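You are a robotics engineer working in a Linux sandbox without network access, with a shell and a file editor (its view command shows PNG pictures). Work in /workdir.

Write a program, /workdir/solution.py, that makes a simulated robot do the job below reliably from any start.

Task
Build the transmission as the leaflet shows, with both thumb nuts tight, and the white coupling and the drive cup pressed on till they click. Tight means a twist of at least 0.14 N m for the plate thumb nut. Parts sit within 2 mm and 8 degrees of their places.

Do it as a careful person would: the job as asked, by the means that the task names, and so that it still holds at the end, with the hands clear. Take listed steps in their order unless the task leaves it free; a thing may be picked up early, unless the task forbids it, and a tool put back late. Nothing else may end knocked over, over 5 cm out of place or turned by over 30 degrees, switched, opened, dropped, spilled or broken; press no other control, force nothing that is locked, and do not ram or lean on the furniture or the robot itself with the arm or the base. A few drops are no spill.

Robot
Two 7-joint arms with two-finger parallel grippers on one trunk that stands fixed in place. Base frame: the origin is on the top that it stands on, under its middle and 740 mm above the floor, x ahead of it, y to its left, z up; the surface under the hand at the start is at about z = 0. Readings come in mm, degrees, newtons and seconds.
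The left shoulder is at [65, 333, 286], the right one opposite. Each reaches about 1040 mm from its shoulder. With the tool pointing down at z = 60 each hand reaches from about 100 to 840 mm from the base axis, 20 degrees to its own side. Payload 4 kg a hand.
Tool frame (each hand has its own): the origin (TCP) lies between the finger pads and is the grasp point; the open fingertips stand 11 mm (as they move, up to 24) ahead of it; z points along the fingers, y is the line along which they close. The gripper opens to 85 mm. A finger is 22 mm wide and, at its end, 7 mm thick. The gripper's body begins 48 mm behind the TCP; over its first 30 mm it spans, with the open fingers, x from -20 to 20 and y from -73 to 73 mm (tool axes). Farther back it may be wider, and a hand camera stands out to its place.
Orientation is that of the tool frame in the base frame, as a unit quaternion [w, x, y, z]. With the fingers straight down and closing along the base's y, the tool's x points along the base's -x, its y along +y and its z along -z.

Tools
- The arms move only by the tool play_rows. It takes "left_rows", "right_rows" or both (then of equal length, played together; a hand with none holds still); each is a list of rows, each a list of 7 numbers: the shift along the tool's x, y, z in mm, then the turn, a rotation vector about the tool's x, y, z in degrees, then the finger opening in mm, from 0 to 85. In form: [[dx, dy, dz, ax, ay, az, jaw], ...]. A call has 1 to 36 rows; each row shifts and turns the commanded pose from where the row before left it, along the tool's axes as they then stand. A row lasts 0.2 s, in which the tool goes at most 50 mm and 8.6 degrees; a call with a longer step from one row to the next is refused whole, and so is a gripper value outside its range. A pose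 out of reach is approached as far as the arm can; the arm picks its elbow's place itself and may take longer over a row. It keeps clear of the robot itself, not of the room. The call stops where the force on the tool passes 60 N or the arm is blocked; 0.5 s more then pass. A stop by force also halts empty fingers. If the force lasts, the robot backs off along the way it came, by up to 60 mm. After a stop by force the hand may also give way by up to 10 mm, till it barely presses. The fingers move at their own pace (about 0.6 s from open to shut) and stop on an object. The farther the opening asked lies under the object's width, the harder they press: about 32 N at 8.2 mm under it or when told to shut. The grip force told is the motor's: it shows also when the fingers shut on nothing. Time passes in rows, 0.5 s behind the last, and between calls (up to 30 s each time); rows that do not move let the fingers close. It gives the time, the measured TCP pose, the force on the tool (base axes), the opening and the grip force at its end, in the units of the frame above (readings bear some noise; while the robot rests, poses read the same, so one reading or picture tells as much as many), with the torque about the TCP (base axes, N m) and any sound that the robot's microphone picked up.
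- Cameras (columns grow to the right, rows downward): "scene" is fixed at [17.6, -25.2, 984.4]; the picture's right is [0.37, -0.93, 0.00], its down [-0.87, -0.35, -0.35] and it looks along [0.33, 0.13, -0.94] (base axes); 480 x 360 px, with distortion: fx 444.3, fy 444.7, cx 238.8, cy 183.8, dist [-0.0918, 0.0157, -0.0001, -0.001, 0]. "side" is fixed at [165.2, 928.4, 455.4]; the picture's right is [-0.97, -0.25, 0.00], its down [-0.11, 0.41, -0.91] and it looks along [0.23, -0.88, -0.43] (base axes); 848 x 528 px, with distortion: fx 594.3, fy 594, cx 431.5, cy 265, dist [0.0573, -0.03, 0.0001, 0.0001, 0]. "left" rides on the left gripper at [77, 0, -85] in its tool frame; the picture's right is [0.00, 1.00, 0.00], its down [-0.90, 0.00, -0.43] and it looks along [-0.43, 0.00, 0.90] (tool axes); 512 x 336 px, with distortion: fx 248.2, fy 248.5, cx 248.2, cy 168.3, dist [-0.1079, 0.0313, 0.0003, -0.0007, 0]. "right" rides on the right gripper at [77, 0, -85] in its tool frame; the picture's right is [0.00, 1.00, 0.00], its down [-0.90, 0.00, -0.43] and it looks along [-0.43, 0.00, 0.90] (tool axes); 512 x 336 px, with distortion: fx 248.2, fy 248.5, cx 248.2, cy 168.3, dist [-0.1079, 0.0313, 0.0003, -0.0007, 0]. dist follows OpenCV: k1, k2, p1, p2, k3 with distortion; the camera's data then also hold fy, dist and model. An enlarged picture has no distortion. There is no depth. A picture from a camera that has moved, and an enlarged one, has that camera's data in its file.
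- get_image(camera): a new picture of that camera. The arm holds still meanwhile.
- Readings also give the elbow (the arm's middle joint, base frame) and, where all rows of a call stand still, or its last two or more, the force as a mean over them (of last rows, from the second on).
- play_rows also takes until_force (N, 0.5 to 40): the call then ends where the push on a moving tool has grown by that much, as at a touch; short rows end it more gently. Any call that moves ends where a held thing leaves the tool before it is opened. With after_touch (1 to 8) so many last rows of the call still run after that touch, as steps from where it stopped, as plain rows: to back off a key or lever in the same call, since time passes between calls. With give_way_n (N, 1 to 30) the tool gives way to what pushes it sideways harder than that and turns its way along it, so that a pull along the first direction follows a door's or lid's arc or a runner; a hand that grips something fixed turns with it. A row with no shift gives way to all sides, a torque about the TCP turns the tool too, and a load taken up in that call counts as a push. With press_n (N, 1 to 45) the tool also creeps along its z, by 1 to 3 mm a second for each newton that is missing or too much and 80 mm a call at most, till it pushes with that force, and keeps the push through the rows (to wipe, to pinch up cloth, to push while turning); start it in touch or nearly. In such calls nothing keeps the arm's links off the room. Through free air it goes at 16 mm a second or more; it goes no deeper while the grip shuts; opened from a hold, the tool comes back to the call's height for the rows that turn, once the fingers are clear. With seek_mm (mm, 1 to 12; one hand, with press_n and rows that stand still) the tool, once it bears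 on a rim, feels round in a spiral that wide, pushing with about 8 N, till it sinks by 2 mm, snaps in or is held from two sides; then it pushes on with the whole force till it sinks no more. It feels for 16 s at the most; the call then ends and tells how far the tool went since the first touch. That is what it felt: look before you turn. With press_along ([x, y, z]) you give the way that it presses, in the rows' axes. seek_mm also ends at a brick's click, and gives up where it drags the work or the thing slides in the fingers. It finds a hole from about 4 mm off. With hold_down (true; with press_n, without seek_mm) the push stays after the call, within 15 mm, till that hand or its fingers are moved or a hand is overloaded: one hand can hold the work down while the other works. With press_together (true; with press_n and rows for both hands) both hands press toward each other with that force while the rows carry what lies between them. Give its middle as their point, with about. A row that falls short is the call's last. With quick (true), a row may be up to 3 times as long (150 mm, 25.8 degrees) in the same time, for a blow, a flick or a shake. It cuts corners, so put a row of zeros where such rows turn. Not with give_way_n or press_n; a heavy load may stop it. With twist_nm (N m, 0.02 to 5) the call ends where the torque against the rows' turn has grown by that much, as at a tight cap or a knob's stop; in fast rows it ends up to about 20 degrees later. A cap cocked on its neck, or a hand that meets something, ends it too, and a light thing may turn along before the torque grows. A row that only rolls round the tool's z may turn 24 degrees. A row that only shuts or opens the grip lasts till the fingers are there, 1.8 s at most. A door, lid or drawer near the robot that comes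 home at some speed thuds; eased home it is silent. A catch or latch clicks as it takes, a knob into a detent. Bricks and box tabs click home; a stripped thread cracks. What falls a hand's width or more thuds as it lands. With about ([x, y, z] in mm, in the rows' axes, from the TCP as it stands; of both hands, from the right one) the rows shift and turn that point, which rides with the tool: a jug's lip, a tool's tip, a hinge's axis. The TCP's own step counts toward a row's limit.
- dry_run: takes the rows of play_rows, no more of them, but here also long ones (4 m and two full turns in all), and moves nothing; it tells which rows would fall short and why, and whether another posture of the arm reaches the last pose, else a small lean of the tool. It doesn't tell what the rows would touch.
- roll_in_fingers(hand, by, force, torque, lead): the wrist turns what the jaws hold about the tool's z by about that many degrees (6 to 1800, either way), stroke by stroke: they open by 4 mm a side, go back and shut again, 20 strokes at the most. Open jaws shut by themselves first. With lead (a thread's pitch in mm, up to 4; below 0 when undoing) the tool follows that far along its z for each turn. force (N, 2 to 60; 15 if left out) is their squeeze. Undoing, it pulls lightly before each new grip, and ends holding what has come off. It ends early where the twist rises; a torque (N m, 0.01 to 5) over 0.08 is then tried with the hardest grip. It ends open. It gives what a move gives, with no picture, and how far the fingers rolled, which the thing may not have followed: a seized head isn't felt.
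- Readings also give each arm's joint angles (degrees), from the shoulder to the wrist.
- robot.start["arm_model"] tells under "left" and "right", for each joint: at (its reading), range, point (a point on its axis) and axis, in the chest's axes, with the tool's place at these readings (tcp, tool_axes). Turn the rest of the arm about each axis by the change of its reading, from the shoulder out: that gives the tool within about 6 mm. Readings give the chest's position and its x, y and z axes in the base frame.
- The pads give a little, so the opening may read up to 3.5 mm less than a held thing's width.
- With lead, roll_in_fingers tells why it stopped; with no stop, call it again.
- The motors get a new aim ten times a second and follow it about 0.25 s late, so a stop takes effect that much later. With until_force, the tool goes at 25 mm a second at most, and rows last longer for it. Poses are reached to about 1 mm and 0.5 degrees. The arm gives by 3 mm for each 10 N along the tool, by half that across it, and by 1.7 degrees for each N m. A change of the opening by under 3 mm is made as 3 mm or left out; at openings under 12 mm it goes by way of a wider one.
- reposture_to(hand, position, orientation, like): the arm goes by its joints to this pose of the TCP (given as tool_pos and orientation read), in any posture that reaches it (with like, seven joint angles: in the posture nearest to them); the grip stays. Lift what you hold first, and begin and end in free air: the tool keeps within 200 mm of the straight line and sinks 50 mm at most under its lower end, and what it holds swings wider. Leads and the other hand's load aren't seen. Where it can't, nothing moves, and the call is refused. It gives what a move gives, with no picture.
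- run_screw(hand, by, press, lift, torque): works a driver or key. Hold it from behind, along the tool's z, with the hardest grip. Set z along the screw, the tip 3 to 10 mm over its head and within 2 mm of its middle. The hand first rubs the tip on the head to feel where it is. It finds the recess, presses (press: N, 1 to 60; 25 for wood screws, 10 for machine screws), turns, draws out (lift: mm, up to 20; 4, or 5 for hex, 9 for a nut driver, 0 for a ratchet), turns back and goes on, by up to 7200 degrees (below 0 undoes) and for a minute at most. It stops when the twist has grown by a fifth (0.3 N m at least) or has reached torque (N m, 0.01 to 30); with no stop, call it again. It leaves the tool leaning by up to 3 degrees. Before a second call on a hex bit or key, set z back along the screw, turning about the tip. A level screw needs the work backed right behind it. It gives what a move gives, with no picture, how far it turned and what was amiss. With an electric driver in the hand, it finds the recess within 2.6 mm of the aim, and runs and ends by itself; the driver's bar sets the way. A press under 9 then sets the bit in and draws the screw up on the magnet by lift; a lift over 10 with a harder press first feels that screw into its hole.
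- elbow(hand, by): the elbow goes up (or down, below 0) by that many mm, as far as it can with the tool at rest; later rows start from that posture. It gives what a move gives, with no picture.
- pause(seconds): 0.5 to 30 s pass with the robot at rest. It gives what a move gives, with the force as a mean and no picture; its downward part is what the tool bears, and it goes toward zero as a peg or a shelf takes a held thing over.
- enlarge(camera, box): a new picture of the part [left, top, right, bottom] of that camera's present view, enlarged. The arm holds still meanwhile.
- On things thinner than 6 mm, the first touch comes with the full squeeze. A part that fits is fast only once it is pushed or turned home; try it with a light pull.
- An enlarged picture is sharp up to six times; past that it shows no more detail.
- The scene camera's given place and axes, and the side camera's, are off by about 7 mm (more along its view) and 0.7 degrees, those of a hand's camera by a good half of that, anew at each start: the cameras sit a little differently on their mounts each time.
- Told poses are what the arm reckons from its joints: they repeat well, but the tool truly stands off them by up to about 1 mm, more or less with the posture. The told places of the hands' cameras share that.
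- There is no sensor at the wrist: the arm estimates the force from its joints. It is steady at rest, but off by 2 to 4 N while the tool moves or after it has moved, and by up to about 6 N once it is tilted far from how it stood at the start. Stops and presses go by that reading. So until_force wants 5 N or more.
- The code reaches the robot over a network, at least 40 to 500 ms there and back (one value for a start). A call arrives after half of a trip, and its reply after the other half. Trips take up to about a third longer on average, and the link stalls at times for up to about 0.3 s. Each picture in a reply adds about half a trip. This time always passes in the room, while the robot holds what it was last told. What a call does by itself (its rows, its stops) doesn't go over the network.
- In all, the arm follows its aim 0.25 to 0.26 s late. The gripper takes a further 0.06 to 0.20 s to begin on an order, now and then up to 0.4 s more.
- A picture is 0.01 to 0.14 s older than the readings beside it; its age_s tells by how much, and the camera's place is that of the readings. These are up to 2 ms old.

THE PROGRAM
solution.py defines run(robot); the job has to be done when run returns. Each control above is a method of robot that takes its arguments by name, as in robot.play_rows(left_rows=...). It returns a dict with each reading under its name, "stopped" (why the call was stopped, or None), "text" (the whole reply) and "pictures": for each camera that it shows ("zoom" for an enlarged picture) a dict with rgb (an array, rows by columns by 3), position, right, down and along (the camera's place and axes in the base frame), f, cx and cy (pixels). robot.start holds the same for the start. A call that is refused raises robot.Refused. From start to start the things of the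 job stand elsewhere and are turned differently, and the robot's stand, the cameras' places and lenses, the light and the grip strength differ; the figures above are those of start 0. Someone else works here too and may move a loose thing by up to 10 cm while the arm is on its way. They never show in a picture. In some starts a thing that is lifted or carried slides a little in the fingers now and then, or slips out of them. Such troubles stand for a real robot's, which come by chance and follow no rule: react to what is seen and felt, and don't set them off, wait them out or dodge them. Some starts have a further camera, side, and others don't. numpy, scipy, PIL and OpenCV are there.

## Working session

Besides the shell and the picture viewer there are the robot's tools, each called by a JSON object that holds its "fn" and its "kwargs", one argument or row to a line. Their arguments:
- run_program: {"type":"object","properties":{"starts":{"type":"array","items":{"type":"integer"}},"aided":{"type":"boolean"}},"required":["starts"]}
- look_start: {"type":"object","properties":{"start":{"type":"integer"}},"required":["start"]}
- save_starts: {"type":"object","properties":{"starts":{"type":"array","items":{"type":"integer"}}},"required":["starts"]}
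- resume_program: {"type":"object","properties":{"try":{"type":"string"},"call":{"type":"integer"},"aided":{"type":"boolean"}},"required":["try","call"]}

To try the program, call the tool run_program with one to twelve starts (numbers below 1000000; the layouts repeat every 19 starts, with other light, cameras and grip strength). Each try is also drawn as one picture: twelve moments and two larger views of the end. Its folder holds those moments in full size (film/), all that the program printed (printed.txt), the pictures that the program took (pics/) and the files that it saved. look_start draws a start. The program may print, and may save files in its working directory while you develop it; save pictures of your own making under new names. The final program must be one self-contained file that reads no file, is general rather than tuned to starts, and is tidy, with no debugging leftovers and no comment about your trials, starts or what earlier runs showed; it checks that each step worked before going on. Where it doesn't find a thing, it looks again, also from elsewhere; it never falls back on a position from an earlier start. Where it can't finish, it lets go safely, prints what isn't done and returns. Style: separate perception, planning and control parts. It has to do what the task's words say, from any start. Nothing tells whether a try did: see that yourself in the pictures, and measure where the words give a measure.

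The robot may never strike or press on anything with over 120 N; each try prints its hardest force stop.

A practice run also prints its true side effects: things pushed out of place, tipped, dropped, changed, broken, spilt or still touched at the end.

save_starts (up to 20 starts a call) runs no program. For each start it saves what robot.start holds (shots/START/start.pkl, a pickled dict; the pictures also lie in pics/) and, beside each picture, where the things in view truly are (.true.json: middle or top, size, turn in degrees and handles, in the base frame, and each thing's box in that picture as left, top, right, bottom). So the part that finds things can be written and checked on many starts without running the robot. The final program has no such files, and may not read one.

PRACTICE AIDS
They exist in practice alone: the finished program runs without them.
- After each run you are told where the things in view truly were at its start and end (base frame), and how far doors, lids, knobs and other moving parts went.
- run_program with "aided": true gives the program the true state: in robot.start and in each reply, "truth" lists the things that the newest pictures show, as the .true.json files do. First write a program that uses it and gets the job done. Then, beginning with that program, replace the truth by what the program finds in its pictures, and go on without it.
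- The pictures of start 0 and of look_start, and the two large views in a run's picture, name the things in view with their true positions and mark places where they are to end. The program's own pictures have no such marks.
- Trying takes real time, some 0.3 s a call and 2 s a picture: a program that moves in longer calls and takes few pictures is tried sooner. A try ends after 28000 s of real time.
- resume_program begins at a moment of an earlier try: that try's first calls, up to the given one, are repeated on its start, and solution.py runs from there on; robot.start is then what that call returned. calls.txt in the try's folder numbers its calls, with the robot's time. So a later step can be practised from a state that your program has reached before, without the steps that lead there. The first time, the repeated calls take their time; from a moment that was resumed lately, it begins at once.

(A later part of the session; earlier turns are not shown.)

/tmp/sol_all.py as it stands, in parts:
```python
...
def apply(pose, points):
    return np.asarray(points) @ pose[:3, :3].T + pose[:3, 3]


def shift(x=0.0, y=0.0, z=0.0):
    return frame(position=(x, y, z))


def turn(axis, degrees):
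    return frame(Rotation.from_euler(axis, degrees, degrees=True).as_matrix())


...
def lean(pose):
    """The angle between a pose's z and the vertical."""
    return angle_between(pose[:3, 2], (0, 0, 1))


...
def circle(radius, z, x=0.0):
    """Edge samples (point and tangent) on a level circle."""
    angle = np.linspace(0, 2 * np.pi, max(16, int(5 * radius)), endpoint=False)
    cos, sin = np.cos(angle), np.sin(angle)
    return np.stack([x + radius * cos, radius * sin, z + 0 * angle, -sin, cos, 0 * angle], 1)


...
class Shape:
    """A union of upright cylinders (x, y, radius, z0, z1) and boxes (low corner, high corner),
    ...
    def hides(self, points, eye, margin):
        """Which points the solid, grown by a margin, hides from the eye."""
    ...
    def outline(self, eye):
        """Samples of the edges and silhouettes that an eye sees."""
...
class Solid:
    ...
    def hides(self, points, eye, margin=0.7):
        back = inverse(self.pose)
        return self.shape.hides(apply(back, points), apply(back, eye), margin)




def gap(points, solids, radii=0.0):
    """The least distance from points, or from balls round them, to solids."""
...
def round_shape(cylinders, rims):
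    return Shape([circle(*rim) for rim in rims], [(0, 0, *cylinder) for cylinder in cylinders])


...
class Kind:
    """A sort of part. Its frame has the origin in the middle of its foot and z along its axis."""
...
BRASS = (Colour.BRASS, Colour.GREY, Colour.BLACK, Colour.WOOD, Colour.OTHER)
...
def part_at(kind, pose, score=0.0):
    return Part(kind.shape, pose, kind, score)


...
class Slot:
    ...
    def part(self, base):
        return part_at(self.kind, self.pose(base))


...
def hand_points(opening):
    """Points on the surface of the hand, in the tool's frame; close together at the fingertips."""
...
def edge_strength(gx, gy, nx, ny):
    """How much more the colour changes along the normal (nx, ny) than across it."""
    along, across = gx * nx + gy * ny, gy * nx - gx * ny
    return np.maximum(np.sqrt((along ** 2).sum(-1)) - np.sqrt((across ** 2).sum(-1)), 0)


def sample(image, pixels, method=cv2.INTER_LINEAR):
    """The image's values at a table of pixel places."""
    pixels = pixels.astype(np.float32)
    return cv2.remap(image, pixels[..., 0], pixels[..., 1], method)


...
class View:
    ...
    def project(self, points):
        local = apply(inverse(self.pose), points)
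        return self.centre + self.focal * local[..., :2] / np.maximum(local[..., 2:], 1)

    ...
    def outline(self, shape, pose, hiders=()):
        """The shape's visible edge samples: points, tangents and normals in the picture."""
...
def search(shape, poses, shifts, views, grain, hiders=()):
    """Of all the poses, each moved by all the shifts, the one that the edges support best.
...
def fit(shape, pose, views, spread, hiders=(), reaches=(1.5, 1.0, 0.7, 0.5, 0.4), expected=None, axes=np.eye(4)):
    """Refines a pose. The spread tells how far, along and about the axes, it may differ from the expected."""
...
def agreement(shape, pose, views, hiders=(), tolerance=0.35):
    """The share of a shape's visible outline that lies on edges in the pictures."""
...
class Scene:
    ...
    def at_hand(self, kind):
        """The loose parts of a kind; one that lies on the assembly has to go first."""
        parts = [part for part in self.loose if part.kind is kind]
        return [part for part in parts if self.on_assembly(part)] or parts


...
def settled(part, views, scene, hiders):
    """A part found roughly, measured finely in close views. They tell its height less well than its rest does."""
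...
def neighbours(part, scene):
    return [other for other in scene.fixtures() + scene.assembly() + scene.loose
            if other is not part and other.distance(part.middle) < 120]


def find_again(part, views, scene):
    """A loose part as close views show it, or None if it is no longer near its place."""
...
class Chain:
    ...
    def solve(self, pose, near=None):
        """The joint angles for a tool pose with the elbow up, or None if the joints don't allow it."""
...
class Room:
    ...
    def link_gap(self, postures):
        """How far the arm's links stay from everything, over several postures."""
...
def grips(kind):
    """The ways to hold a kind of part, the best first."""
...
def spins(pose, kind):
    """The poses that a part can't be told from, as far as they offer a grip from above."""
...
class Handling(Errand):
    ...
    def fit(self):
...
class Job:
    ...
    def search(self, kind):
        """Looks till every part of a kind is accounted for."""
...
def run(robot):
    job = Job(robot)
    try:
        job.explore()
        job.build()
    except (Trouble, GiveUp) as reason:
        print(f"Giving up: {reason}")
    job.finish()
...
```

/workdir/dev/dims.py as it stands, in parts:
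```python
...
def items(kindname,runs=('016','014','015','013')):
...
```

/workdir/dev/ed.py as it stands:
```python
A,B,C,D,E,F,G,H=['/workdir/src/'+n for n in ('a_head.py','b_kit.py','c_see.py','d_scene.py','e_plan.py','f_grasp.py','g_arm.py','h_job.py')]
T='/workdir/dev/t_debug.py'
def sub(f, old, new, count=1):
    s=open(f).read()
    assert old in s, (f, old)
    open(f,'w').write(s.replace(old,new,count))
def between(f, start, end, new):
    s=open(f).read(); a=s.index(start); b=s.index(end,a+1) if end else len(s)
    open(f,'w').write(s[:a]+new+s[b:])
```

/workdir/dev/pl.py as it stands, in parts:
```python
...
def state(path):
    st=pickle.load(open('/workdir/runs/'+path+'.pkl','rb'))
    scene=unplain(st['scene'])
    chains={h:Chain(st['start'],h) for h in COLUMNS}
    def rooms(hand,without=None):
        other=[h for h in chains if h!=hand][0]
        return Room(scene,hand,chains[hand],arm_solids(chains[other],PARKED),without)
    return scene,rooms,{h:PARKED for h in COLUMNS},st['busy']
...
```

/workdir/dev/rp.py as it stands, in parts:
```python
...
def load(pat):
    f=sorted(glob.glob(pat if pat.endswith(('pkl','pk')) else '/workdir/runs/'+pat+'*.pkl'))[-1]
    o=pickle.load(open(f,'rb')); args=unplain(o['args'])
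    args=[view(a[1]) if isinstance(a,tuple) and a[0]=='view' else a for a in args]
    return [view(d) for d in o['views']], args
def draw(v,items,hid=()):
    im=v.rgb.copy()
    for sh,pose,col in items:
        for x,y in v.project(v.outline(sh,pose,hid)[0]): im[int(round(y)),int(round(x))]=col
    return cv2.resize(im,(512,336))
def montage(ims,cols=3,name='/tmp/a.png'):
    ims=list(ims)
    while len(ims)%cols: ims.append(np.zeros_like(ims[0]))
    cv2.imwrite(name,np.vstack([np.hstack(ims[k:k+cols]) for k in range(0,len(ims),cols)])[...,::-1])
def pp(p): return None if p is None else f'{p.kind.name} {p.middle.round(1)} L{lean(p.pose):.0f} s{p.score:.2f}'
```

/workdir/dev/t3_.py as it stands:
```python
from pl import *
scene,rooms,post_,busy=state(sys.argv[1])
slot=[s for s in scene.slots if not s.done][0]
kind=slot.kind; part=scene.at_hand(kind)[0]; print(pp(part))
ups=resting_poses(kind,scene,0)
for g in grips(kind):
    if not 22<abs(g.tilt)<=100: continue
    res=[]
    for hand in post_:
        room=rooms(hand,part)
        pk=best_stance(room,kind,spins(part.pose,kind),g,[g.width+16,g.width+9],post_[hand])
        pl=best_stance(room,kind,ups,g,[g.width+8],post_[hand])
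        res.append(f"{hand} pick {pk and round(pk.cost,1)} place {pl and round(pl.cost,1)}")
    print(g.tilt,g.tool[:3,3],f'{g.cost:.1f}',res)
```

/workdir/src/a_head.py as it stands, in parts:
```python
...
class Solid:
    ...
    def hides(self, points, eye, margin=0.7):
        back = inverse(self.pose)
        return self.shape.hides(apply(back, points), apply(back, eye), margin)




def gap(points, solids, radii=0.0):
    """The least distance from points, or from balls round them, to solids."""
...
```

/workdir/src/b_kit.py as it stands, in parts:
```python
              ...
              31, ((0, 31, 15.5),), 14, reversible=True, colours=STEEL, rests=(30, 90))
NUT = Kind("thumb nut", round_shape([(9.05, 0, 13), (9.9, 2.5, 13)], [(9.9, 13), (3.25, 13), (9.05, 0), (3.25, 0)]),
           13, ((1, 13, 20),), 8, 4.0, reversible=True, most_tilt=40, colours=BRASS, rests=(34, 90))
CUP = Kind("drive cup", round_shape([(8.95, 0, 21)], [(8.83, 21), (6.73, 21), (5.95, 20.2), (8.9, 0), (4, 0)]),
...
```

```bash
cd /workdir/dev; export OMP_NUM_THREADS=1 OPENBLAS_NUM_THREADS=1; python3 t3_.py 020_start55/state0959; python3 pl.py 020_start55/state0959 | head -30 | cut -c1-200
```

```text
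coupling [240.   0.   8.] L90 s0.00
30 [10.16  0.   24.55] 2.5 ['left pick None place 1.3', 'right pick None place 1.3']
30 [ 6.66  0.   26.57] 2.5 ['left pick None place 1.3', 'right pick None place 1.3']
30 [13.66  0.   22.53] 2.6 ['left pick None place 1.3', 'right pick None place 1.3']
30 [10.16  0.   22.15] 2.7 ['left pick None place 1.3', 'right pick None place 1.3']
30 [ 6.66  0.   24.17] 2.7 ['left pick None place 1.3', 'right pick None place 1.3']
30 [13.66  0.   20.13] 2.8 ['left pick None place None', 'right pick None place None']
30 [16.16  0.   21.09] 3.2 ['left pick None place None', 'right pick None place None']
30 [16.16  0.   18.69] 3.4 ['left pick None place None', 'right pick None place None']
40 [12.52  0.   21.17] 3.5 ['left pick None place 1.6', 'right pick None place 2.0']
40 [ 9.02  0.   24.1 ] 3.5 ['left pick None place 1.6', 'right pick None place 2.0']
40 [16.02  0.   20.63] 3.6 ['left pick None place 1.6', 'right pick None place 2.0']
40 [12.52  0.   23.57] 3.6 ['left pick None place 1.6', 'right pick None place 2.0']
40 [ 9.02  0.   26.5 ] 3.6 ['left pick None place 1.6', 'right pick None place 1.9']
30 [18.16  0.   19.93] 3.6 ['left pick None place None', 'right pick None place None']
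40 [16.02  0.   18.23] 3.7 ['left pick None place None', 'right pick None place None']
-30 [-10.16   0.    24.55] 3.8 ['left pick None place 0.8', 'right pick None place 0.8']
-30 [-6.66  0.   26.57] 3.8 ['left pick None place 0.8', 'right pick None place 0.8']
-30 [-13.66   0.    22.53] 3.8 ['left pick None place 0.8', 'right pick None place 0.8']
30 [18.16  0.   17.53] 3.9 ['left pick None place None', 'right pick None place None']
-30 [-10.16   0.    22.15] 4.0 ['left pick None place 0.8', 'right pick None place 0.8']
-30 [-6.66  0.   24.17] 4.0 ['left pick None place 0.8', 'right pick None place 0.8']
-30 [-13.66   0.    20.13] 4.0 ['left pick None place None', 'right pick None place None']
40 [18.52  0.   18.53] 4.1 ['left pick None place None', 'right pick None place None']
30 [13.66  0.   24.63] 4.2 ['left pick None place 1.3', 'right pick None place 1.3']
30 [10.16  0.   26.65] 4.2 ['left pick None place 1.3', 'right pick None place 1.3']
30 [ 6.66  0.   28.67] 4.2 ['left pick None place 1.3', 'right pick None place 1.3']
40 [18.52  0.   16.13] 4.2 ['left pick None place None', 'right pick None place None']
30 [16.16  0.   23.19] 4.3 ['left pick None place 1.3', 'right pick None place 1.3']
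50 [14.16  0.   20.88] 4.4 ['left pick None place 2.4', 'right pick None place 3.4']
50 [10.66  0.   23.3 ] 4.4 ['left pick None place 2.2', 'right pick None place 3.3']
50 [10.66  0.   25.7 ] 4.4 ['left pick None place 1.9', 'right pick None place 3.2']
-30 [-16.16   0.    21.09] 4.4 ['left pick None place None', 'right pick None place None']
50 [17.66  0.   16.7 ] 4.5 ['left pick None place None', 'right pick None place None']
40 [20.52  0.   16.85] 4.5 ['left pick None place None', 'right pick None place None']
-30 [-16.16   0.    18.69] 4.6 ['left pick None place None', 'right pick None place None']
50 [17.66  0.   19.1 ] 4.7 ['left pick None place 2.5', 'right pick None place 3.5']
50 [14.16  0.   23.28] 4.7 ['left pick None place 2.1', 'right pick None place 3.4']
30 [18.16  0.   22.03] 4.8 ['left pick None place 1.3', 'right pick None place 1.3']
50 [20.16  0.   16.13] 4.9 ['left pick None place None', 'right pick None place None']
-30 [-18.16   0.    19.93] 4.9 ['left pick None place None', 'right pick None place None']
60 [11.51  0.   21.75] 5.0 ['left pick None place 4.3', 'right pick None place 5.7']
50 [20.16  0.   13.73] 5.1 ['left pick None place None', 'right pick None place None']
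-30 [-18.16   0.    17.53] 5.1 ['left pick None place None', 'right pick None place None']
-40 [-12.52   0.    21.17] 5.2 ['left pick None place 1.0', 'right pick None place 1.0']
-40 [-9.02  0.   24.1 ] 5.2 ['left pick None place 1.0', 'right pick None place 1.0']
60 [11.51  0.   19.35] 5.2 ['left pick None place 4.3', 'right pick None place 5.8']
-40 [-16.02   0.    20.63] 5.2 ['left pick None place 1.0', 'right pick None place 1.0']
-40 [-12.52   0.    23.57] 5.2 ['left pick None place 1.0', 'right pick None place 1.0']
-40 [-9.02  0.   26.5 ] 5.2 ['left pick None place 1.0', 'right pick None place 1.0']
40 [18.52  0.   20.63] 5.2 ['left pick None place 1.6', 'right pick None place 2.1']
40 [16.02  0.   22.73] 5.2 ['left pick None place 1.6', 'right pick None place 2.0']
40 [12.52  0.   25.67] 5.2 ['left pick None place 1.6', 'right pick None place 1.9']
40 [ 9.02  0.   28.6 ] 5.2 ['left pick None place 1.6', 'right pick None place 1.9']
-40 [-16.02   0.    18.23] 5.3 ['left pick None place None', 'right pick None place None']
50 [22.16  0.   13.74] 5.4 ['left pick None place None', 'right pick None place None']
60 [15.01  0.   21.37] 5.4 ['left pick None place 4.3', 'right pick None place 5.9']
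-30 [-13.66   0.    24.63] 5.5 ['left pick None place 0.8', 'right pick None place 0.8']
-30 [-10.16   0.    26.65] 5.5 ['left pick None place 0.8', 'right pick None place 0.8']
-30 [-6.66  0.   28.67] 5.5 ['left pick None place 0.8', 'right pick None place 0.8']
50 [22.16  0.   11.34] 5.5 ['left pick None place None', 'right pick None place None']
-30 [-16.16   0.    23.19] 5.6 ['left pick None place 0.8', 'right pick None place 0.8']
60 [18.51  0.   16.46] 5.6 ['left pick None place 4.5', 'right pick None place 6.2']
60 [15.01  0.   23.77] 5.6 ['left pick None place 4.3', 'right pick None place 5.8']
-40 [-18.52   0.    18.53] 5.7 ['left pick None place None', 'right pick None place None']
60 [21.01  0.   14.53] 5.8 ['left pick None place None', 'right pick None place None']
60 [18.51  0.   18.86] 5.8 ['left pick None place 4.5', 'right pick None place 6.2']
60 [21.01  0.   12.13] 5.9 ['left pick None place None', 'right pick None place None']
-40 [-18.52   0.    16.13] 5.9 ['left pick None place None', 'right pick None place None']
-30 [-18.16   0.    22.03] 6.1 ['left pick None place 0.8', 'right pick None place 0.8']
50 [10.66  0.   27.8 ] 6.1 ['left pick None place 1.8', 'right pick None place 3.2']
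60 [23.01  0.   11.07] 6.2 ['left pick None place None', 'right pick None place None']
-40 [-20.52   0.    16.85] 6.2 ['left pick None place None', 'right pick None place None']
75 [14.79  0.   17.75] 6.2 ['left pick None place None', 'right pick None place None']
75 [11.29  0.   16.81] 6.2 ['left pick None place None', 'right pick None place None']
50 [20.16  0.   18.23] 6.3 ['left pick None place None', 'right pick None place None']
50 [17.66  0.   21.2 ] 6.3 ['left pick None place 2.3', 'right pick None place 3.5']
50 [14.16  0.   25.38] 6.3 ['left pick None place 1.9', 'right pick None place 3.4']
60 [23.01  0.    8.67] 6.3 ['left pick None place None', 'right pick None place None']
-50 [-14.16   0.    20.88] 6.5 ['left pick None place 1.3', 'right pick None place 1.3']
-50 [-10.66   0.    23.3 ] 6.5 ['left pick None place 1.3', 'right pick None place 1.3']
75 [14.79  0.   15.35] 6.5 ['left pick None place None', 'right pick None place None']
75 [11.29  0.   14.41] 6.5 ['left pick None place None', 'right pick None place None']
-50 [-10.66   0.    25.7 ] 6.5 ['left pick None place 1.3', 'right pick None place 1.3']
50 [22.16  0.   15.84] 6.5 ['left pick None place None', 'right pick None place None']
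-50 [-17.66   0.    16.7 ] 6.6 ['left pick None place None', 'right pick None place None']
60 [11.51  0.   23.85] 6.7 ['left pick None place 4.3', 'right pick None place 5.6']
-50 [-17.66   0.    19.1 ] 6.8 ['left pick None place 1.3', 'right pick None place 1.3']
-50 [-14.16   0.    23.28] 6.8 ['left pick None place 1.3', 'right pick None place 1.3']
75 [18.29  0.   16.29] 6.8 ['left pick None place None', 'right pick None place None']
75 [18.29  0.   18.69] 6.9 ['left pick None place None', 'right pick None place None']
-40 [-16.02   0.    22.73] 6.9 ['left pick None place 1.0', 'right pick None place 1.0']
-40 [-18.52   0.    20.63] 6.9 ['left pick None place 1.0', 'right pick None place 1.0']
-40 [-12.52   0.    25.67] 6.9 ['left pick None place 1.0', 'right pick None place 1.0']
-40 [-9.02  0.   28.6 ] 6.9 ['left pick None place 1.0', 'right pick None place 1.0']
-50 [-20.16   0.    16.13] 7.0 ['left pick None place None', 'right pick None place None']
60 [15.01  0.   25.87] 7.1 ['left pick None place 4.3', 'right pick None place 5.7']
-50 [-20.16   0.    13.73] 7.2 ['left pick None place None', 'right pick None place None']
60 [23.01  0.   13.17] 7.3 ['left pick None place None', 'right pick None place None']
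60 [21.01  0.   16.63] 7.3 ['left pick None place 4.6', 'right pick None place 6.4']
60 [18.51  0.   20.96] 7.3 ['left pick None place 4.4', 'right pick None place 6.1']
-50 [-22.16   0.    13.74] 7.4 ['left pick None place None', 'right pick None place None']
-60 [-11.51   0.    21.75] 7.5 ['left pick None place None', 'right pick None place None']
90 [16.26  0.   13.4 ] 7.5 ['left pick None place None', 'right pick None place None']
90 [12.76  0.   13.4 ] 7.5 ['left pick None place None', 'right pick None place None']
90 [ 9.26  0.   13.4 ] 7.5 ['left pick None place None', 'right pick None place None']
-50 [-22.16   0.    11.34] 7.6 ['left pick None place None', 'right pick None place None']
75 [22.79  0.    8.72] 7.6 ['left pick None place None', 'right pick None place None']
75 [20.79  0.   16.18] 7.6 ['left pick None place None', 'right pick None place None']
90 [18.76  0.   13.4 ] 7.7 ['left pick 0.1 place None', 'right pick 0.4 place None']
-60 [-11.51   0.    19.35] 7.7 ['left pick None place None', 'right pick None place None']
90 [16.26  0.   11.  ] 7.7 ['left pick None place None', 'right pick None place None']
90 [12.76  0.   11.  ] 7.7 ['left pick None place None', 'right pick None place None']
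90 [ 9.26  0.   11.  ] 7.7 ['left pick None place None', 'right pick None place None']
75 [14.79  0.   19.85] 7.8 ['left pick None place None', 'right pick None place None']
75 [11.29  0.   18.91] 7.8 ['left pick None place None', 'right pick None place None']
90 [18.76  0.   11.  ] 7.9 ['left pick 0.1 place None', 'right pick 0.4 place None']
-60 [-15.01   0.    21.37] 7.9 ['left pick None place None', 'right pick None place None']
-60 [-18.51   0.    16.46] 8.1 ['left pick None place None', 'right pick None place None']
-60 [-15.01   0.    23.77] 8.1 ['left pick None place None', 'right pick None place None']
-50 [-10.66   0.    27.8 ] 8.1 ['left pick None place 1.3', 'right pick None place 1.3']
75 [18.29  0.   20.79] 8.2 ['left pick None place None', 'right pick None place None']
90 [20.76  0.   13.4 ] 8.3 ['left pick 0.1 place None', 'right pick 0.4 place None']
-60 [-21.01   0.    14.53] 8.3 ['left pick None place None', 'right pick None place None']
-60 [-18.51   0.    18.86] 8.3 ['left pick None place None', 'right pick None place None']
-50 [-20.16   0.    18.23] 8.3 ['left pick None place None', 'right pick None place None']
-50 [-17.66   0.    21.2 ] 8.3 ['left pick None place 1.3', 'right pick None place 1.3']
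-50 [-14.16   0.    25.38] 8.3 ['left pick None place 1.3', 'right pick None place 1.3']
-60 [-21.01   0.    12.13] 8.4 ['left pick None place None', 'right pick None place None']
90 [20.76  0.   11.  ] 8.5 ['left pick 0.1 place None', 'right pick 0.4 place None']
-50 [-22.16   0.    15.84] 8.6 ['left pick None place None', 'right pick None place None']
-60 [-23.01   0.    11.07] 8.7 ['left pick None place None', 'right pick None place None']
-60 [-23.01   0.     8.67] 8.8 ['left pick None place None', 'right pick None place None']
90 [18.76  0.   15.5 ] 9.0 ['left pick 0.1 place None', 'right pick 0.4 place None']
90 [16.26  0.   15.5 ] 9.0 ['left pick None place None', 'right pick None place None']
90 [12.76  0.   15.5 ] 9.0 ['left pick None place None', 'right pick None place None']
90 [ 9.26  0.   15.5 ] 9.0 ['left pick None place None', 'right pick None place None']
-60 [-11.51   0.    23.85] 9.2 ['left pick None place None', 'right pick None place None']
-75 [-14.79   0.    17.75] 9.4 ['left pick None place None', 'right pick None place None']
-75 [-11.29   0.    16.81] 9.4 ['left pick None place None', 'right pick None place None']
90 [20.76  0.   15.5 ] 9.5 ['left pick 0.1 place None', 'right pick 0.4 place None']
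-75 [-14.79   0.    15.35] 9.6 ['left pick None place None', 'right pick None place None']
-75 [-11.29   0.    14.41] 9.6 ['left pick None place None', 'right pick None place None']
-60 [-15.01   0.    25.87] 9.6 ['left pick None place None', 'right pick None place None']
-60 [-23.01   0.    13.17] 9.8 ['left pick None place None', 'right pick None place None']
-60 [-21.01   0.    16.63] 9.8 ['left pick None place None', 'right pick None place None']
-60 [-18.51   0.    20.96] 9.8 ['left pick None place None', 'right pick None place None']
-75 [-18.29   0.    16.29] 10.0 ['left pick None place None', 'right pick None place None']
-75 [-18.29   0.    18.69] 10.0 ['left pick None place None', 'right pick None place None']
-75 [-22.79   0.     8.72] 10.8 ['left pick 4.5 place None', 'right pick 0.9 place None']
-75 [-20.79   0.    16.18] 10.8 ['left pick None place None', 'right pick None place None']
-75 [-14.79   0.    19.85] 10.9 ['left pick None place None', 'right pick None place None']
-75 [-11.29   0.    18.91] 10.9 ['left pick None place None', 'right pick None place None']
-90 [-16.26   0.    13.4 ] 11.2 ['left pick None place None', 'right pick None place None']
-90 [-12.76   0.    13.4 ] 11.2 ['left pick None place None', 'right pick None place None']
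-90 [-9.26  0.   13.4 ] 11.2 ['left pick None place None', 'right pick None place None']
-75 [-18.29   0.    20.79] 11.3 ['left pick None place None', 'right pick None place None']
-90 [-18.76   0.    13.4 ] 11.4 ['left pick 0.7 place None', 'right pick 0.4 place None']
-90 [-16.26   0.    11.  ] 11.4 ['left pick None place None', 'right pick None place None']
-90 [-12.76   0.    11.  ] 11.4 ['left pick None place None', 'right pick None place None']
-90 [-9.26  0.   11.  ] 11.4 ['left pick None place None', 'right pick None place None']
-90 [-18.76   0.    11.  ] 11.6 ['left pick 0.6 place None', 'right pick 0.4 place None']
-90 [-20.76   0.    13.4 ] 12.1 ['left pick 0.7 place None', 'right pick 0.4 place None']
-90 [-20.76   0.    11.  ] 12.3 ['left pick 0.6 place None', 'right pick 0.4 place None']
-90 [-18.76   0.    15.5 ] 12.8 ['left pick 0.7 place None', 'right pick 0.4 place None']
-90 [-16.26   0.    15.5 ] 12.8 ['left pick None place None', 'right pick None place None']
-90 [-12.76   0.    15.5 ] 12.8 ['left pick None place None', 'right pick None place None']
-90 [-9.26  0.   15.5 ] 12.8 ['left pick None place None', 'right pick None place None']
-90 [-20.76   0.    15.5 ] 13.2 ['left pick 0.7 place None', 'right pick 0.4 place None']
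020_start55/state0959 coupling ['coupling [240.   0.   8.] L90 s0.00']
 axis [ 0.87 -0.5   0.  ] floor [0.] spots [array([240., -60.]), array([220.,  60.]), array([180.,   0.]), array([ 200., -120.])]
   30 16 2.5 [10.16  0.   24.55] ['left [13, 6, 1, 0] gnd -9.0 slot False spot False', 'right [13, 12, 2, 0] gnd -9.0 slot False spot False']
   30 16 2.5 [ 6.66  0.   26.57] ['left [13, 6, 0, 0] gnd -9.0 slot True spot False', 'right [13, 12, 1, 0] gnd -9.0 slot True spot False']
   30 16 2.6 [13.66  0.   22.53] ['left [13, 7, 1, 0] gnd -9.0 slot False spot False', 'right [13, 12, 2, 0] gnd -9.0 slot False spot False']
   30 16 2.7 [10.16  0.   22.15] ['left [13, 7, 0, 0] gnd -9.0 slot False spot False', 'right [13, 12, 1, 0] gnd -9.0 slot False spot False']
   30 16 2.7 [ 6.66  0.   24.17] ['left [13, 6, 0, 0] gnd -9.0 slot False spot False', 'right [13, 12, 1, 0] gnd -9.0 slot False spot False']
   30 16 2.8 [13.66  0.   20.13] ['left [13, 7, 1, 0] gnd -9.0 slot False spot False', 'right [13, 12, 2, 0] gnd -9.0 slot False spot False']
   30 16 3.2 [16.16  0.   21.09] ['left [13, 7, 1, 0] gnd -9.0 slot False spot False', 'right [13, 12, 2, 0] gnd -9.0 slot False spot False']
   30 16 3.4 [16.16  0.   18.69] ['left [13, 7, 1, 0] gnd -9.0 slot False spot False', 'right [13, 12, 2, 0] gnd -9.0 slot False spot False']
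   40 16 3.5 [12.52  0.   21.17] ['left [13, 9, 5, 0] gnd -6.9 slot False spot False', 'right [13, 11, 7, 0] gnd -6.9 slot False spot False']
   40 16 3.5 [ 9.02  0.   24.1 ] ['left [13, 9, 5, 0] gnd -7.0 slot False spot False', 'right [13, 11, 7, 0] gnd -7.0 slot False spot False']
   40 16 3.6 [16.02  0.   20.63] ['left [13, 9, 5, 0] gnd -6.6 slot False spot False', 'right [13, 11, 7, 0] gnd -6.6 slot False spot False']
   40 16 3.6 [12.52  0.   23.57] ['left [13, 9, 5, 0] gnd -6.8 slot False spot False', 'right [13, 11, 7, 0] gnd -6.8 slot False spot False']
   40 16 3.6 [ 9.02  0.   26.5 ] ['left [13, 9, 5, 0] gnd -7.0 slot True spot True', 'right [13, 11, 7, 0] gnd -7.0 slot True spot True']
   30 16 3.6 [18.16  0.   19.93] ['left [13, 7, 1, 0] gnd -9.0 slot False spot False', 'right [13, 12, 2, 0] gnd -9.0 slot False spot False']
   40 16 3.7 [16.02  0.   18.23] ['left [13, 9, 5, 0] gnd -6.6 slot False spot False', 'right [13, 11, 7, 0] gnd -6.6 slot False spot False']
   -30 16 3.8 [-10.16   0.    24.55] ['left [13, 3, 0, 0] gnd -9.0 slot False spot False', 'right [13, 10, 2, 0] gnd -8.1 slot False spot False']
   -30 16 3.8 [-6.66  0.   26.57] ['left [13, 3, 0, 0] gnd -9.0 slot True spot False', 'right [13, 10, 1, 0] gnd -9.0 slot True spot False']
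   -30 16 3.8 [-13.66   0.    22.53] ['left [13, 4, 0, 0] gnd -9.0 slot False spot False', 'right [13, 10, 2, 0] gnd -6.9 slot False spot False']
   30 16 3.9 [18.16  0.   17.53] ['left [13, 7, 1, 0] gnd -9.0 slot False spot False', 'right [13, 12, 2, 0] gnd -9.0 slot False spot False']
   -30 16 4.0 [-10.16   0.    22.15] ['left [13, 4, 0, 0] gnd -9.0 slot False spot False', 'right [13, 10, 1, 0] gnd -9.0 slot False spot False']
   -30 16 4.0 [-6.66  0.   24.17] ['left [13, 3, 0, 0] gnd -9.0 slot False spot False', 'right [13, 10, 1, 0] gnd -9.0 slot False spot False']
   -30 16 4.0 [-13.66   0.    20.13] ['left [13, 4, 0, 0] gnd -9.0 slot False spot False', 'right [13, 10, 2, 0] gnd -6.9 slot False spot False']
   40 16 4.1 [18.52  0.   18.53] ['left [13, 9, 5, 0] gnd -4.9 slot False spot False', 'right [13, 11, 7, 0] gnd -4.9 slot False spot False']
   30 16 4.2 [13.66  0.   24.63] ['left [13, 6, 1, 0] gnd -9.0 slot True spot False', 'right [13, 12, 2, 0] gnd -9.0 slot True spot False']
   30 16 4.2 [10.16  0.   26.65] ['left [13, 6, 1, 0] gnd -9.0 slot True spot False', 'right [13, 12, 2, 0] gnd -9.0 slot True spot False']
   30 16 4.2 [ 6.66  0.   28.67] ['left [13, 6, 0, 0] gnd -9.0 slot True spot True', 'right [13, 12, 1, 0] gnd -9.0 slot True spot True']
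   40 16 4.2 [18.52  0.   16.13] ['left [13, 9, 5, 0] gnd -4.9 slot False spot False', 'right [13, 11, 7, 0] gnd -4.9 slot False spot False']
   30 16 4.3 [16.16  0.   23.19] ['left [13, 6, 1, 0] gnd -9.0 slot False spot False', 'right [13, 12, 2, 0] gnd -9.0 slot False spot False']Traceback (most recent call last):
  File "/workdir/dev/pl.py", line 37, in <module>
    if abs(g.tilt)>=30: print('  ',g.tilt,g.width,f'{g.cost:.1f}',g.tool[:3,3],out)
                        ~~~~~^^^^^^^^^^^^^^^^^^^^^^^^^^^^^^^^^^^^^^^^^^^^^^^^^^^^^^
BrokenPipeError: [Errno 32] Broken pipe
```

```bash
cd /workdir/dev; export OMP_NUM_THREADS=1 OPENBLAS_NUM_THREADS=1; python3 pl.py 020_start55/state0959 > /tmp/o.txt; for t in -40 -50 50 60; do grep -E "^ +$t 16" /tmp/o.txt | head -5 | cut -c1-170; done
```

```text
   -40 16 5.2 [-12.52   0.    21.17] ['left [13, 7, 3, 0] gnd -8.1 slot False spot False', 'right [13, 10, 6, 0] gnd -4.8 slot False spot False']
   -40 16 5.2 [-9.02  0.   24.1 ] ['left [13, 7, 3, 0] gnd -9.0 slot False spot False', 'right [13, 9, 5, 0] gnd -9.0 slot False spot False']
   -40 16 5.2 [-16.02   0.    20.63] ['left [13, 7, 3, 0] gnd -4.8 slot False spot False', 'right [13, 10, 6, 0] gnd -4.7 slot False spot False']
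   -40 16 5.2 [-12.52   0.    23.57] ['left [13, 7, 3, 0] gnd -8.1 slot False spot False', 'right [13, 10, 6, 0] gnd -5.0 slot False spot False']
   -40 16 5.2 [-9.02  0.   26.5 ] ['left [13, 7, 3, 0] gnd -9.0 slot True spot True', 'right [13, 10, 6, 0] gnd -7.0 slot True spot True']
   -50 16 6.5 [-14.16   0.    20.88] ['left [13, 8, 5, 0] gnd -8.0 slot False spot False', 'right [13, 10, 7, 0] gnd -5.6 slot False spot False']
   -50 16 6.5 [-10.66   0.    23.3 ] ['left [13, 8, 5, 0] gnd -9.0 slot False spot False', 'right [13, 10, 7, 0] gnd -7.0 slot False spot False']
   -50 16 6.5 [-10.66   0.    25.7 ] ['left [13, 8, 5, 0] gnd -9.0 slot True spot True', 'right [13, 10, 7, 0] gnd -7.0 slot True spot True']
   -50 16 6.6 [-17.66   0.    16.7 ] ['left [13, 8, 5, 0] gnd -4.7 slot False spot False', 'right [13, 10, 7, 0] gnd -4.7 slot False spot False']
   -50 16 6.8 [-17.66   0.    19.1 ] ['left [13, 8, 5, 0] gnd -5.7 slot False spot False', 'right [13, 10, 7, 0] gnd -5.5 slot False spot False']
   50 16 4.4 [14.16  0.   20.88] ['left [13, 10, 7, 0] gnd -5.3 slot False spot False', 'right [13, 11, 8, 0] gnd -5.3 slot False spot False']
   50 16 4.4 [10.66  0.   23.3 ] ['left [13, 10, 7, 0] gnd -7.0 slot False spot False', 'right [13, 11, 8, 0] gnd -7.0 slot False spot False']
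   50 16 4.4 [10.66  0.   25.7 ] ['left [13, 10, 7, 0] gnd -7.0 slot True spot True', 'right [13, 11, 8, 0] gnd -7.0 slot True spot True']
   50 16 4.5 [17.66  0.   16.7 ] ['left [13, 10, 7, 0] gnd -4.7 slot False spot False', 'right [13, 11, 8, 0] gnd -4.7 slot False spot False']
   50 16 4.7 [17.66  0.   19.1 ] ['left [13, 10, 7, 0] gnd -5.5 slot False spot False', 'right [13, 11, 8, 0] gnd -5.5 slot False spot False']
   60 16 5.0 [11.51  0.   21.75] ['left [13, 10, 8, 0] gnd -7.0 slot True spot False', 'right [13, 9, 7, 0] gnd -7.0 slot True spot False']
   60 16 5.2 [11.51  0.   19.35] ['left [13, 11, 9, 0] gnd -7.0 slot False spot False', 'right [13, 9, 7, 0] gnd -7.0 slot False spot False']
   60 16 5.4 [15.01  0.   21.37] ['left [13, 10, 8, 0] gnd -3.7 slot True spot False', 'right [13, 9, 7, 0] gnd -3.7 slot True spot False']
   60 16 5.6 [18.51  0.   16.46] ['left [13, 10, 8, 0] gnd -4.6 slot False spot False', 'right [13, 9, 7, 0] gnd -4.6 slot False spot False']
   60 16 5.6 [15.01  0.   23.77] ['left [13, 10, 8, 0] gnd -4.3 slot True spot True', 'right [13, 9, 7, 0] gnd -4.3 slot True spot True']
```

```bash
grep -E "^ +(60|50|-50|-60|40|-40) 16" /tmp/o.txt | awk '{g=$0; if (g !~ /gnd -[3-9].*gnd -[3-9]/) print}' | cut -c1-170 | head -24
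```

```text
   50 16 5.1 [20.16  0.   13.73] ['left [13, 10, 7, 0] gnd -2.2 slot False spot False', 'right [13, 11, 8, 0] gnd -2.2 slot False spot False']
   60 16 6.3 [23.01  0.    8.67] ['left [13, 11, 9, 0] gnd -2.4 slot False spot False', 'right [13, 9, 7, 0] gnd -2.4 slot False spot False']
   -50 16 7.2 [-20.16   0.    13.73] ['left [13, 8, 5, 0] gnd -2.2 slot False spot False', 'right [13, 10, 7, 0] gnd -3.6 slot False spot False']
   -50 16 7.4 [-22.16   0.    13.74] ['left [13, 8, 5, 0] gnd -3.6 slot False spot False', 'right [13, 10, 7, 0] gnd -2.5 slot False spot False']
   -50 16 7.6 [-22.16   0.    11.34] ['left [13, 8, 5, 0] gnd -3.6 slot False spot False', 'right [13, 10, 7, 0] gnd -2.5 slot False spot False']
   -60 16 8.3 [-21.01   0.    14.53] ['left [13, 8, 6, 0] gnd -2.2 slot False spot False', 'right [13, 8, 6, 0] gnd -2.9 slot False spot False']
   -60 16 8.4 [-21.01   0.    12.13] ['left [13, 8, 6, 0] gnd -2.2 slot False spot False', 'right [13, 8, 6, 0] gnd -2.6 slot False spot False']
   -50 16 8.6 [-22.16   0.    15.84] ['left [13, 8, 5, 0] gnd -3.6 slot False spot False', 'right [13, 10, 7, 0] gnd -2.5 slot False spot False']
   -60 16 8.7 [-23.01   0.    11.07] ['left [13, 8, 6, 0] gnd -0.3 slot False spot False', 'right [13, 8, 6, 0] gnd -2.8 slot False spot False']
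   -60 16 8.8 [-23.01   0.     8.67] ['left [13, 9, 7, 0] gnd -0.3 slot False spot False', 'right [13, 8, 6, 0] gnd -1.7 slot False spot False']
   -60 16 9.8 [-23.01   0.    13.17] ['left [13, 8, 6, 0] gnd -0.3 slot False spot False', 'right [13, 8, 6, 0] gnd -3.9 slot False spot False']
   -60 16 9.8 [-21.01   0.    16.63] ['left [13, 8, 6, 0] gnd -2.2 slot False spot False', 'right [13, 8, 6, 0] gnd -3.1 slot False spot False']
```

```bash
cd /workdir/dev; cat > t3_.py <<'E'
from pl import *
scene,rooms,post_,busy=state(sys.argv[1])
slot=[s for s in scene.slots if not s.done][0]
kind=slot.kind; part=scene.at_hand(kind)[0]; print(pp(part))
for g in grips(kind):
    if g.tilt!=60 or abs(g.tool[0,3]-21)>0.5 or g.tool[2,3]<16: continue
    for hand in post_:
        room=rooms(hand,part)
        for pose in spins(part.pose,kind):
            tool=pose@g.tool
            if abs(tool[2,1])>0.3 or lean(tool)<88: continue
            cl=np.vstack([apply(tool,hand_points(g.width+9)),apply(tool,hand_points(g.width))])
            j=room.chain.solve(tool)
            print(hand,round(180-lean(tool)),tool[:3,1],j is not None and j.round(), j is not None and round(room.link_gap([j])), gap(cl,room.ground).round(1), cl[:,2].min().round(1))
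E
python3 t3_.py 020_start55/state0959
```

```text
coupling [240.   0.   8.] L90 s0.00
left 30 [-0.5  -0.87  0.  ] [ 52.  52.   0.  90. -12.  66. -14.] 53 2.5 2.5
left 33 [-0.48 -0.84 -0.26] [ 59.  56.   0.  83.  -3.  75. -32.] 60 -2.2 -2.2
left 33 [-0.48 -0.84  0.26] [ 44.  51.   0.  96. -22.  62.   6.] 48 -2.2 -2.2
right 30 [-0.5  -0.87  0.  ] [ 37.  44.  -0. 115. -43.  43. -30.] 53 2.5 2.5
right 33 [-0.48 -0.84 -0.26] [ 33.  42.  -0. 128. -72.  35.  11.] 60 -2.2 -2.2
right 33 [-0.48 -0.84  0.26] [ 41.  49.   0. 101. -28.  57. -54.] 48 -2.2 -2.2
```

```bash
cd /workdir; grep -H -E "again thumb nut" runs/*/printed.txt | grep -v -E "tilt[0-9]\]" | sed -E 's/runs.//; s/.printed.txt.*again thumb nut//' | cut -c1-200; grep -H -c "again thumb nut" runs/*/printed.txt | awk -F: '{s+=$2} END {print s}'
```

```text
016_start1 d120 0.5s [ 395.53 -118.75   15.86] lean 90.8 hd 178.4 moved [-0.43 -0.15 -1.17] s0.48 truth[plate thumb nut d[ 1.14 -0.42 -0.23] tilt90]
016_start11 d126 0.5s [ 282.04 -352.93    6.48] lean 35.7 hd -91.9 moved [-0.08  0.86  0.73] s0.45 truth[plate thumb nut d[-0.05  0.13  0.96] tilt34]
016_start11 d137 0.4s [ 281.8  -352.44    5.37] lean 34.3 hd -91.9 moved [-0.15  0.62 -1.01] s0.40 truth[plate thumb nut d[-0.2   0.76 -0.05] tilt34]
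017_start42 d138 0.6s [274.74 -46.96  67.25] lean 25.8 hd 24.9 moved [-0.08  0.23  0.35] s0.57 truth[plate thumb nut d[-0.62  0.05  0.1 ] tilt26]
017_start42 d139 0.5s [275.11 -46.47  66.98] lean 26.2 hd 21.2 moved [ 0.42  0.45 -0.28] s0.53 truth[plate thumb nut d[-0.19  0.5  -0.19] tilt26]
017_start49 d112 0.5s [ 281.62 -352.79    5.25] lean 34.4 hd -88.9 moved [-0.3  -0.43  0.03] s0.55 truth[plate thumb nut d[-0.31  0.54 -0.39] tilt34]
017_start49 d123 0.3s [ 282.32 -353.04    4.8 ] lean 32.1 hd -93.2 moved [ 0.34 -0.02 -0.3 ] s0.43 truth[plate thumb nut d[ 0.04  0.52 -0.69] tilt34]
020_start64 d132 0.1s [353.89  -8.03  -3.88] lean 0.0 hd 0.0 moved [-1.26  0.03 -3.56] s0.52 truth[plate thumb nut d[-1.12 -2.03 -4.38] tilt180]
71
```

```bash
cd /workdir/dev; cat > n1_.py <<'E'
from rp import *
def prof(vs,pose,z,rs):
    out=[]
    for r in rs:
        sh=Shape([circle(r,z)],[(0,0,0.1,-50,-49)])
        tot=[]
        for v in vs:
            pts,tan,nor=v.outline(sh,pose)
            px=v.project(pts)[:,None]
            tot.append(edge_strength(*(sample(s,px) for s in v.slopes),*nor.T[:,:,None,None]).mean())
        out.append(np.mean(tot))
    return np.array(out)
vs,args=load('020_start64/d132'); vs+=load('020_start64/d133')[0]
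sh=round_shape([(9.05,0,13),(9.9,2.5,13)],[(9.9,13),(3.25,13),(9.05,0),(3.7,0),(9.9,2.5)])
p=shift(354,-8,13)@turn('x',180)
p=fit(sh,p,vs,(2,2,2,.3,.3,.3),(),(1.5,1,.7,.5,.4)); print(p[:3,3],agreement(sh,p,vs))
rs=np.arange(2.8,4.4,.1); print(rs,'\n',(prof(vs,p,0,rs)*1000).round())
rs=np.arange(8.4,10.4,.1); print(rs,'\n',(prof(vs,p,0,rs)*1000).round(),'\n',(prof(vs,p,2.5,rs)*1000).round())
ims=[cv2.resize(draw(v,[(sh,p,(0,255,0))])[90:280,140:400],(512,374)) for v in vs]
v2,args=load('020_start64/d124'); v2+=load('020_start64/d125')[0]
q=fit(sh,shift(349.75,-53.87,0),v2,(2,2,2,.3,.3,.3),(),(1.5,1,.7,.5,.4)); print(q[:3,3],agreement(sh,q,v2))
print((prof(v2,q,13,rs)*1000).round()); rs=np.arange(2.8,4.4,.1); print((prof(v2,q,13,rs)*1000).round())
ims+=[cv2.resize(draw(v,[(sh,q,(0,255,0))])[90:280,140:400],(512,374)) for v in v2]
montage(ims)
E
python3 n1_.py
```

```text
[354.14  -7.82  12.45] 0.6421968910665772
[2.8 2.9 3.  3.1 3.2 3.3 3.4 3.5 3.6 3.7 3.8 3.9 4.  4.1 4.2 4.3 4.4] 
 [ 24.  29.  34.  34.  34.  37.  47.  65.  83.  97. 103.  99.  94.  84.  71.  54.  36.]
[ 8.4  8.5  8.6  8.7  8.8  8.9  9.   9.1  9.2  9.3  9.4  9.5  9.6  9.7  9.8  9.9 10.  10.1 10.2 10.3] 
 [24. 32. 36. 37. 42. 46. 42. 35. 29. 29. 26. 23. 19. 14. 12.  9. 10. 10. 10.  9.] 
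 [22. 28. 30. 29. 30. 28. 27. 27. 22. 17. 16. 17. 17. 17. 17. 17. 15. 15. 14. 14.]
[349.72 -53.87   0.03] 0.5341257989446726
[ 1.  1.  0.  1.  1.  2.  3.  7. 10. 13. 13. 13. 11.  9. 10. 12. 13. 11.  9.  7.]
[ 24.  42.  78. 116. 133. 119.  86.  51.  24.  10.   3.   1.   1.   1.   0.   0.   0.]
```

View /tmp/a.png

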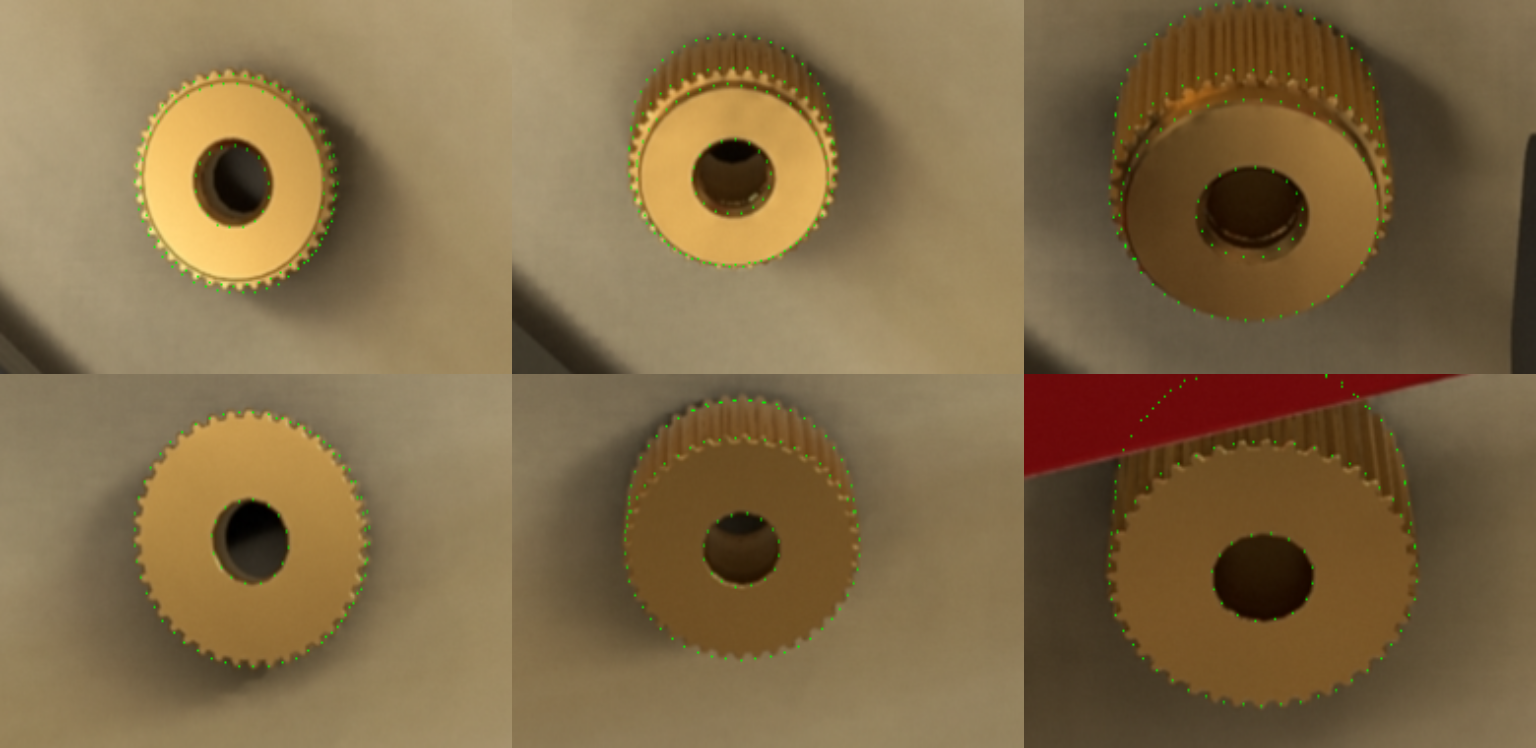

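```bash
cd /workdir/dev; python3 - <<'E'
from ed import *
sub(B,'''NUT = Kind("thumb nut", round_shape([(9.05, 0, 13), (9.9, 2.5, 13)], [(9.9, 13), (3.25, 13), (9.05, 0), (3.25, 0)]),
           13, ((1, 13, 20),), 8, 4.0, reversible=True, most_tilt=40, colours=BRASS, rests=(34, 90))''',
'''NUT = Kind("thumb nut", round_shape([(8.9, 0, 13), (9.9, 2.5, 13)],
                                    [(9.9, 13), (3.22, 13), (9.9, 2.5), (8.85, 0), (3.85, 0)]),
           13, ((1, 13, 20),), 8, 4.0, most_tilt=40, colours=BRASS, rests=(34, 90, 180))''')
sub(A,'''        return self.shape.hides(apply(back, points), apply(back, eye), margin)




def gap''','''        return self.shape.hides(apply(back, points), apply(back, eye), margin)


def gap''')
E
cat > n2_.py <<'E'
from rp import *
import re,subprocess
out=subprocess.run("grep -H -E 'again (thumb nut|coupling|drive cup)' /workdir/runs/0{16,17,20}*/printed.txt",shell=True,executable='bash',capture_output=True,text=True).stdout.splitlines()
res={}
for l in out:
    m=re.search(r'runs/(\w+)/printed.*again (.*?) (d\d+).*tilt(\d+)\]',l)
    if not m: continue
    try: vs,(part,scene)=load(f'{m[1]}/{m[3]}')
    except Exception as e: continue
    kind=part.kind; part=[p for p in scene.loose if p.kind is kind and np.allclose(p.pose,part.pose)][0]
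    hid=neighbours(part,scene); f=find_again(part,vs,scene)
    if f is None: print(m[1],m[3],'none'); continue
    o=settled(part_at(kind,f.pose@shift(z=kind.height)@turn('x',180)),vs,scene,hid)
    t=int(m[4]); a=[(agreement(kind.shape,p.pose,vs,hid),agreement(kind.shape,p.pose,vs,hid,0.2)) for p in (f,o)]
    line=f'{m[1]} {m[3]} {kind.name} true {t} found L{lean(f.pose):.0f} {np.array(a[0])} other L{lean(o.pose):.0f} {np.array(a[1])}'
    if t>5 and not (m[1]=='020_start55' and int(m[3][1:])>190): print(line)
    else: res.setdefault(kind.name,[]).append((a[1][0]/a[0][0],a[1][1]/a[0][1]))
for k,v in res.items(): print(k,len(v),'other/found ratio max',np.max(v,0),'median',np.median(v,0))
E
export OMP_NUM_THREADS=1 OPENBLAS_NUM_THREADS=1; python3 n2_.py
```

```text
016_start1 d120 thumb nut true 90 found L91 [0.63 0.51] other L89 [0.45 0.36]
016_start11 d126 thumb nut true 34 found L34 [0.6  0.47] other L146 [0.38 0.29]
016_start11 d137 thumb nut true 34 found L34 [0.6  0.45] other L146 [0.41 0.28]
017_start42 d138 thumb nut true 26 found L26 [0.67 0.52] other L155 [0.47 0.36]
017_start42 d139 thumb nut true 26 found L26 [0.69 0.51] other L154 [0.44 0.31]
017_start49 d112 thumb nut true 34 found L34 [0.64 0.54] other L151 [0.39 0.31]
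017_start49 d123 thumb nut true 34 found L34 [0.58 0.42] other L147 [0.4  0.29]
020_start55 d172 coupling true 113 found L114 [0.79 0.71] other L62 [0.41 0.3 ]
020_start55 d173 coupling true 113 found L114 [0.81 0.7 ] other L71 [0.61 0.46]
020_start55 d177 coupling true 90 found L90 [0.84 0.76] other L88 [0.52 0.42]
020_start55 d181 coupling true 90 found L90 [0.77 0.72] other L89 [0.43 0.38]
020_start55 d185 coupling true 90 found L91 [0.78 0.73] other L88 [0.44 0.38]
020_start55 d189 coupling true 90 found L90 [0.78 0.74] other L90 [0.48 0.41]
020_start56 d175 coupling true 180 found L179 [0.8  0.66] other L1 [0.44 0.3 ]
020_start56 d176 coupling true 180 found L178 [0.7  0.51] other L2 [0.42 0.27]
020_start56 d180 coupling true 90 found L91 [0.64 0.54] other L89 [0.45 0.36]
020_start56 d184 coupling true 96 found L97 [0.63 0.56] other L83 [0.47 0.39]
020_start57 d170 coupling true 90 found L89 [0.71 0.54] other L89 [0.35 0.24]
020_start57 d171 coupling true 90 found L90 [0.79 0.68] other L87 [0.41 0.32]
020_start57 d175 coupling true 90 found L90 [0.8  0.76] other L89 [0.43 0.36]
020_start57 d179 coupling true 90 found L98 [0.51 0.37] other L79 [0.39 0.27]
020_start57 d180 coupling true 90 found L90 [0.73 0.63] other L86 [0.43 0.33]
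020_start57 d181 coupling true 90 found L99 [0.52 0.36] other L79 [0.4  0.28]
020_start57 d182 coupling true 90 found L89 [0.73 0.62] other L86 [0.42 0.32]
020_start57 d183 coupling true 90 found L99 [0.51 0.37] other L79 [0.41 0.28]
020_start57 d184 coupling true 90 found L90 [0.73 0.62] other L86 [0.42 0.33]
020_start57 d185 coupling true 90 found L99 [0.52 0.39] other L79 [0.4  0.29]
020_start57 d186 coupling true 90 found L89 [0.72 0.59] other L86 [0.4  0.28]
020_start57 d187 coupling true 90 found L90 [0.84 0.8 ] other L96 [0.53 0.42]
020_start57 d197 coupling true 7 found L8 [0.71 0.56] other L173 [0.44 0.36]
020_start63 d154 coupling true 6 found L6 [0.67 0.5 ] other L170 [0.43 0.3 ]
020_start63 d179 coupling true 90 found L90 [0.75 0.63] other L89 [0.42 0.33]
020_start63 d180 coupling true 90 found L90 [0.82 0.74] other L94 [0.55 0.44]
020_start63 d184 coupling true 90 found L90 [0.79 0.7 ] other L95 [0.53 0.41]
020_start64 d132 thumb nut true 180 found L0 [0.53 0.37] other L178 [0.68 0.55]
thumb nut 59 other/found ratio max [0.81 0.83] median [0.71 0.65]
coupling 36 other/found ratio max [0.96 0.9 ] median [0.66 0.55]
```

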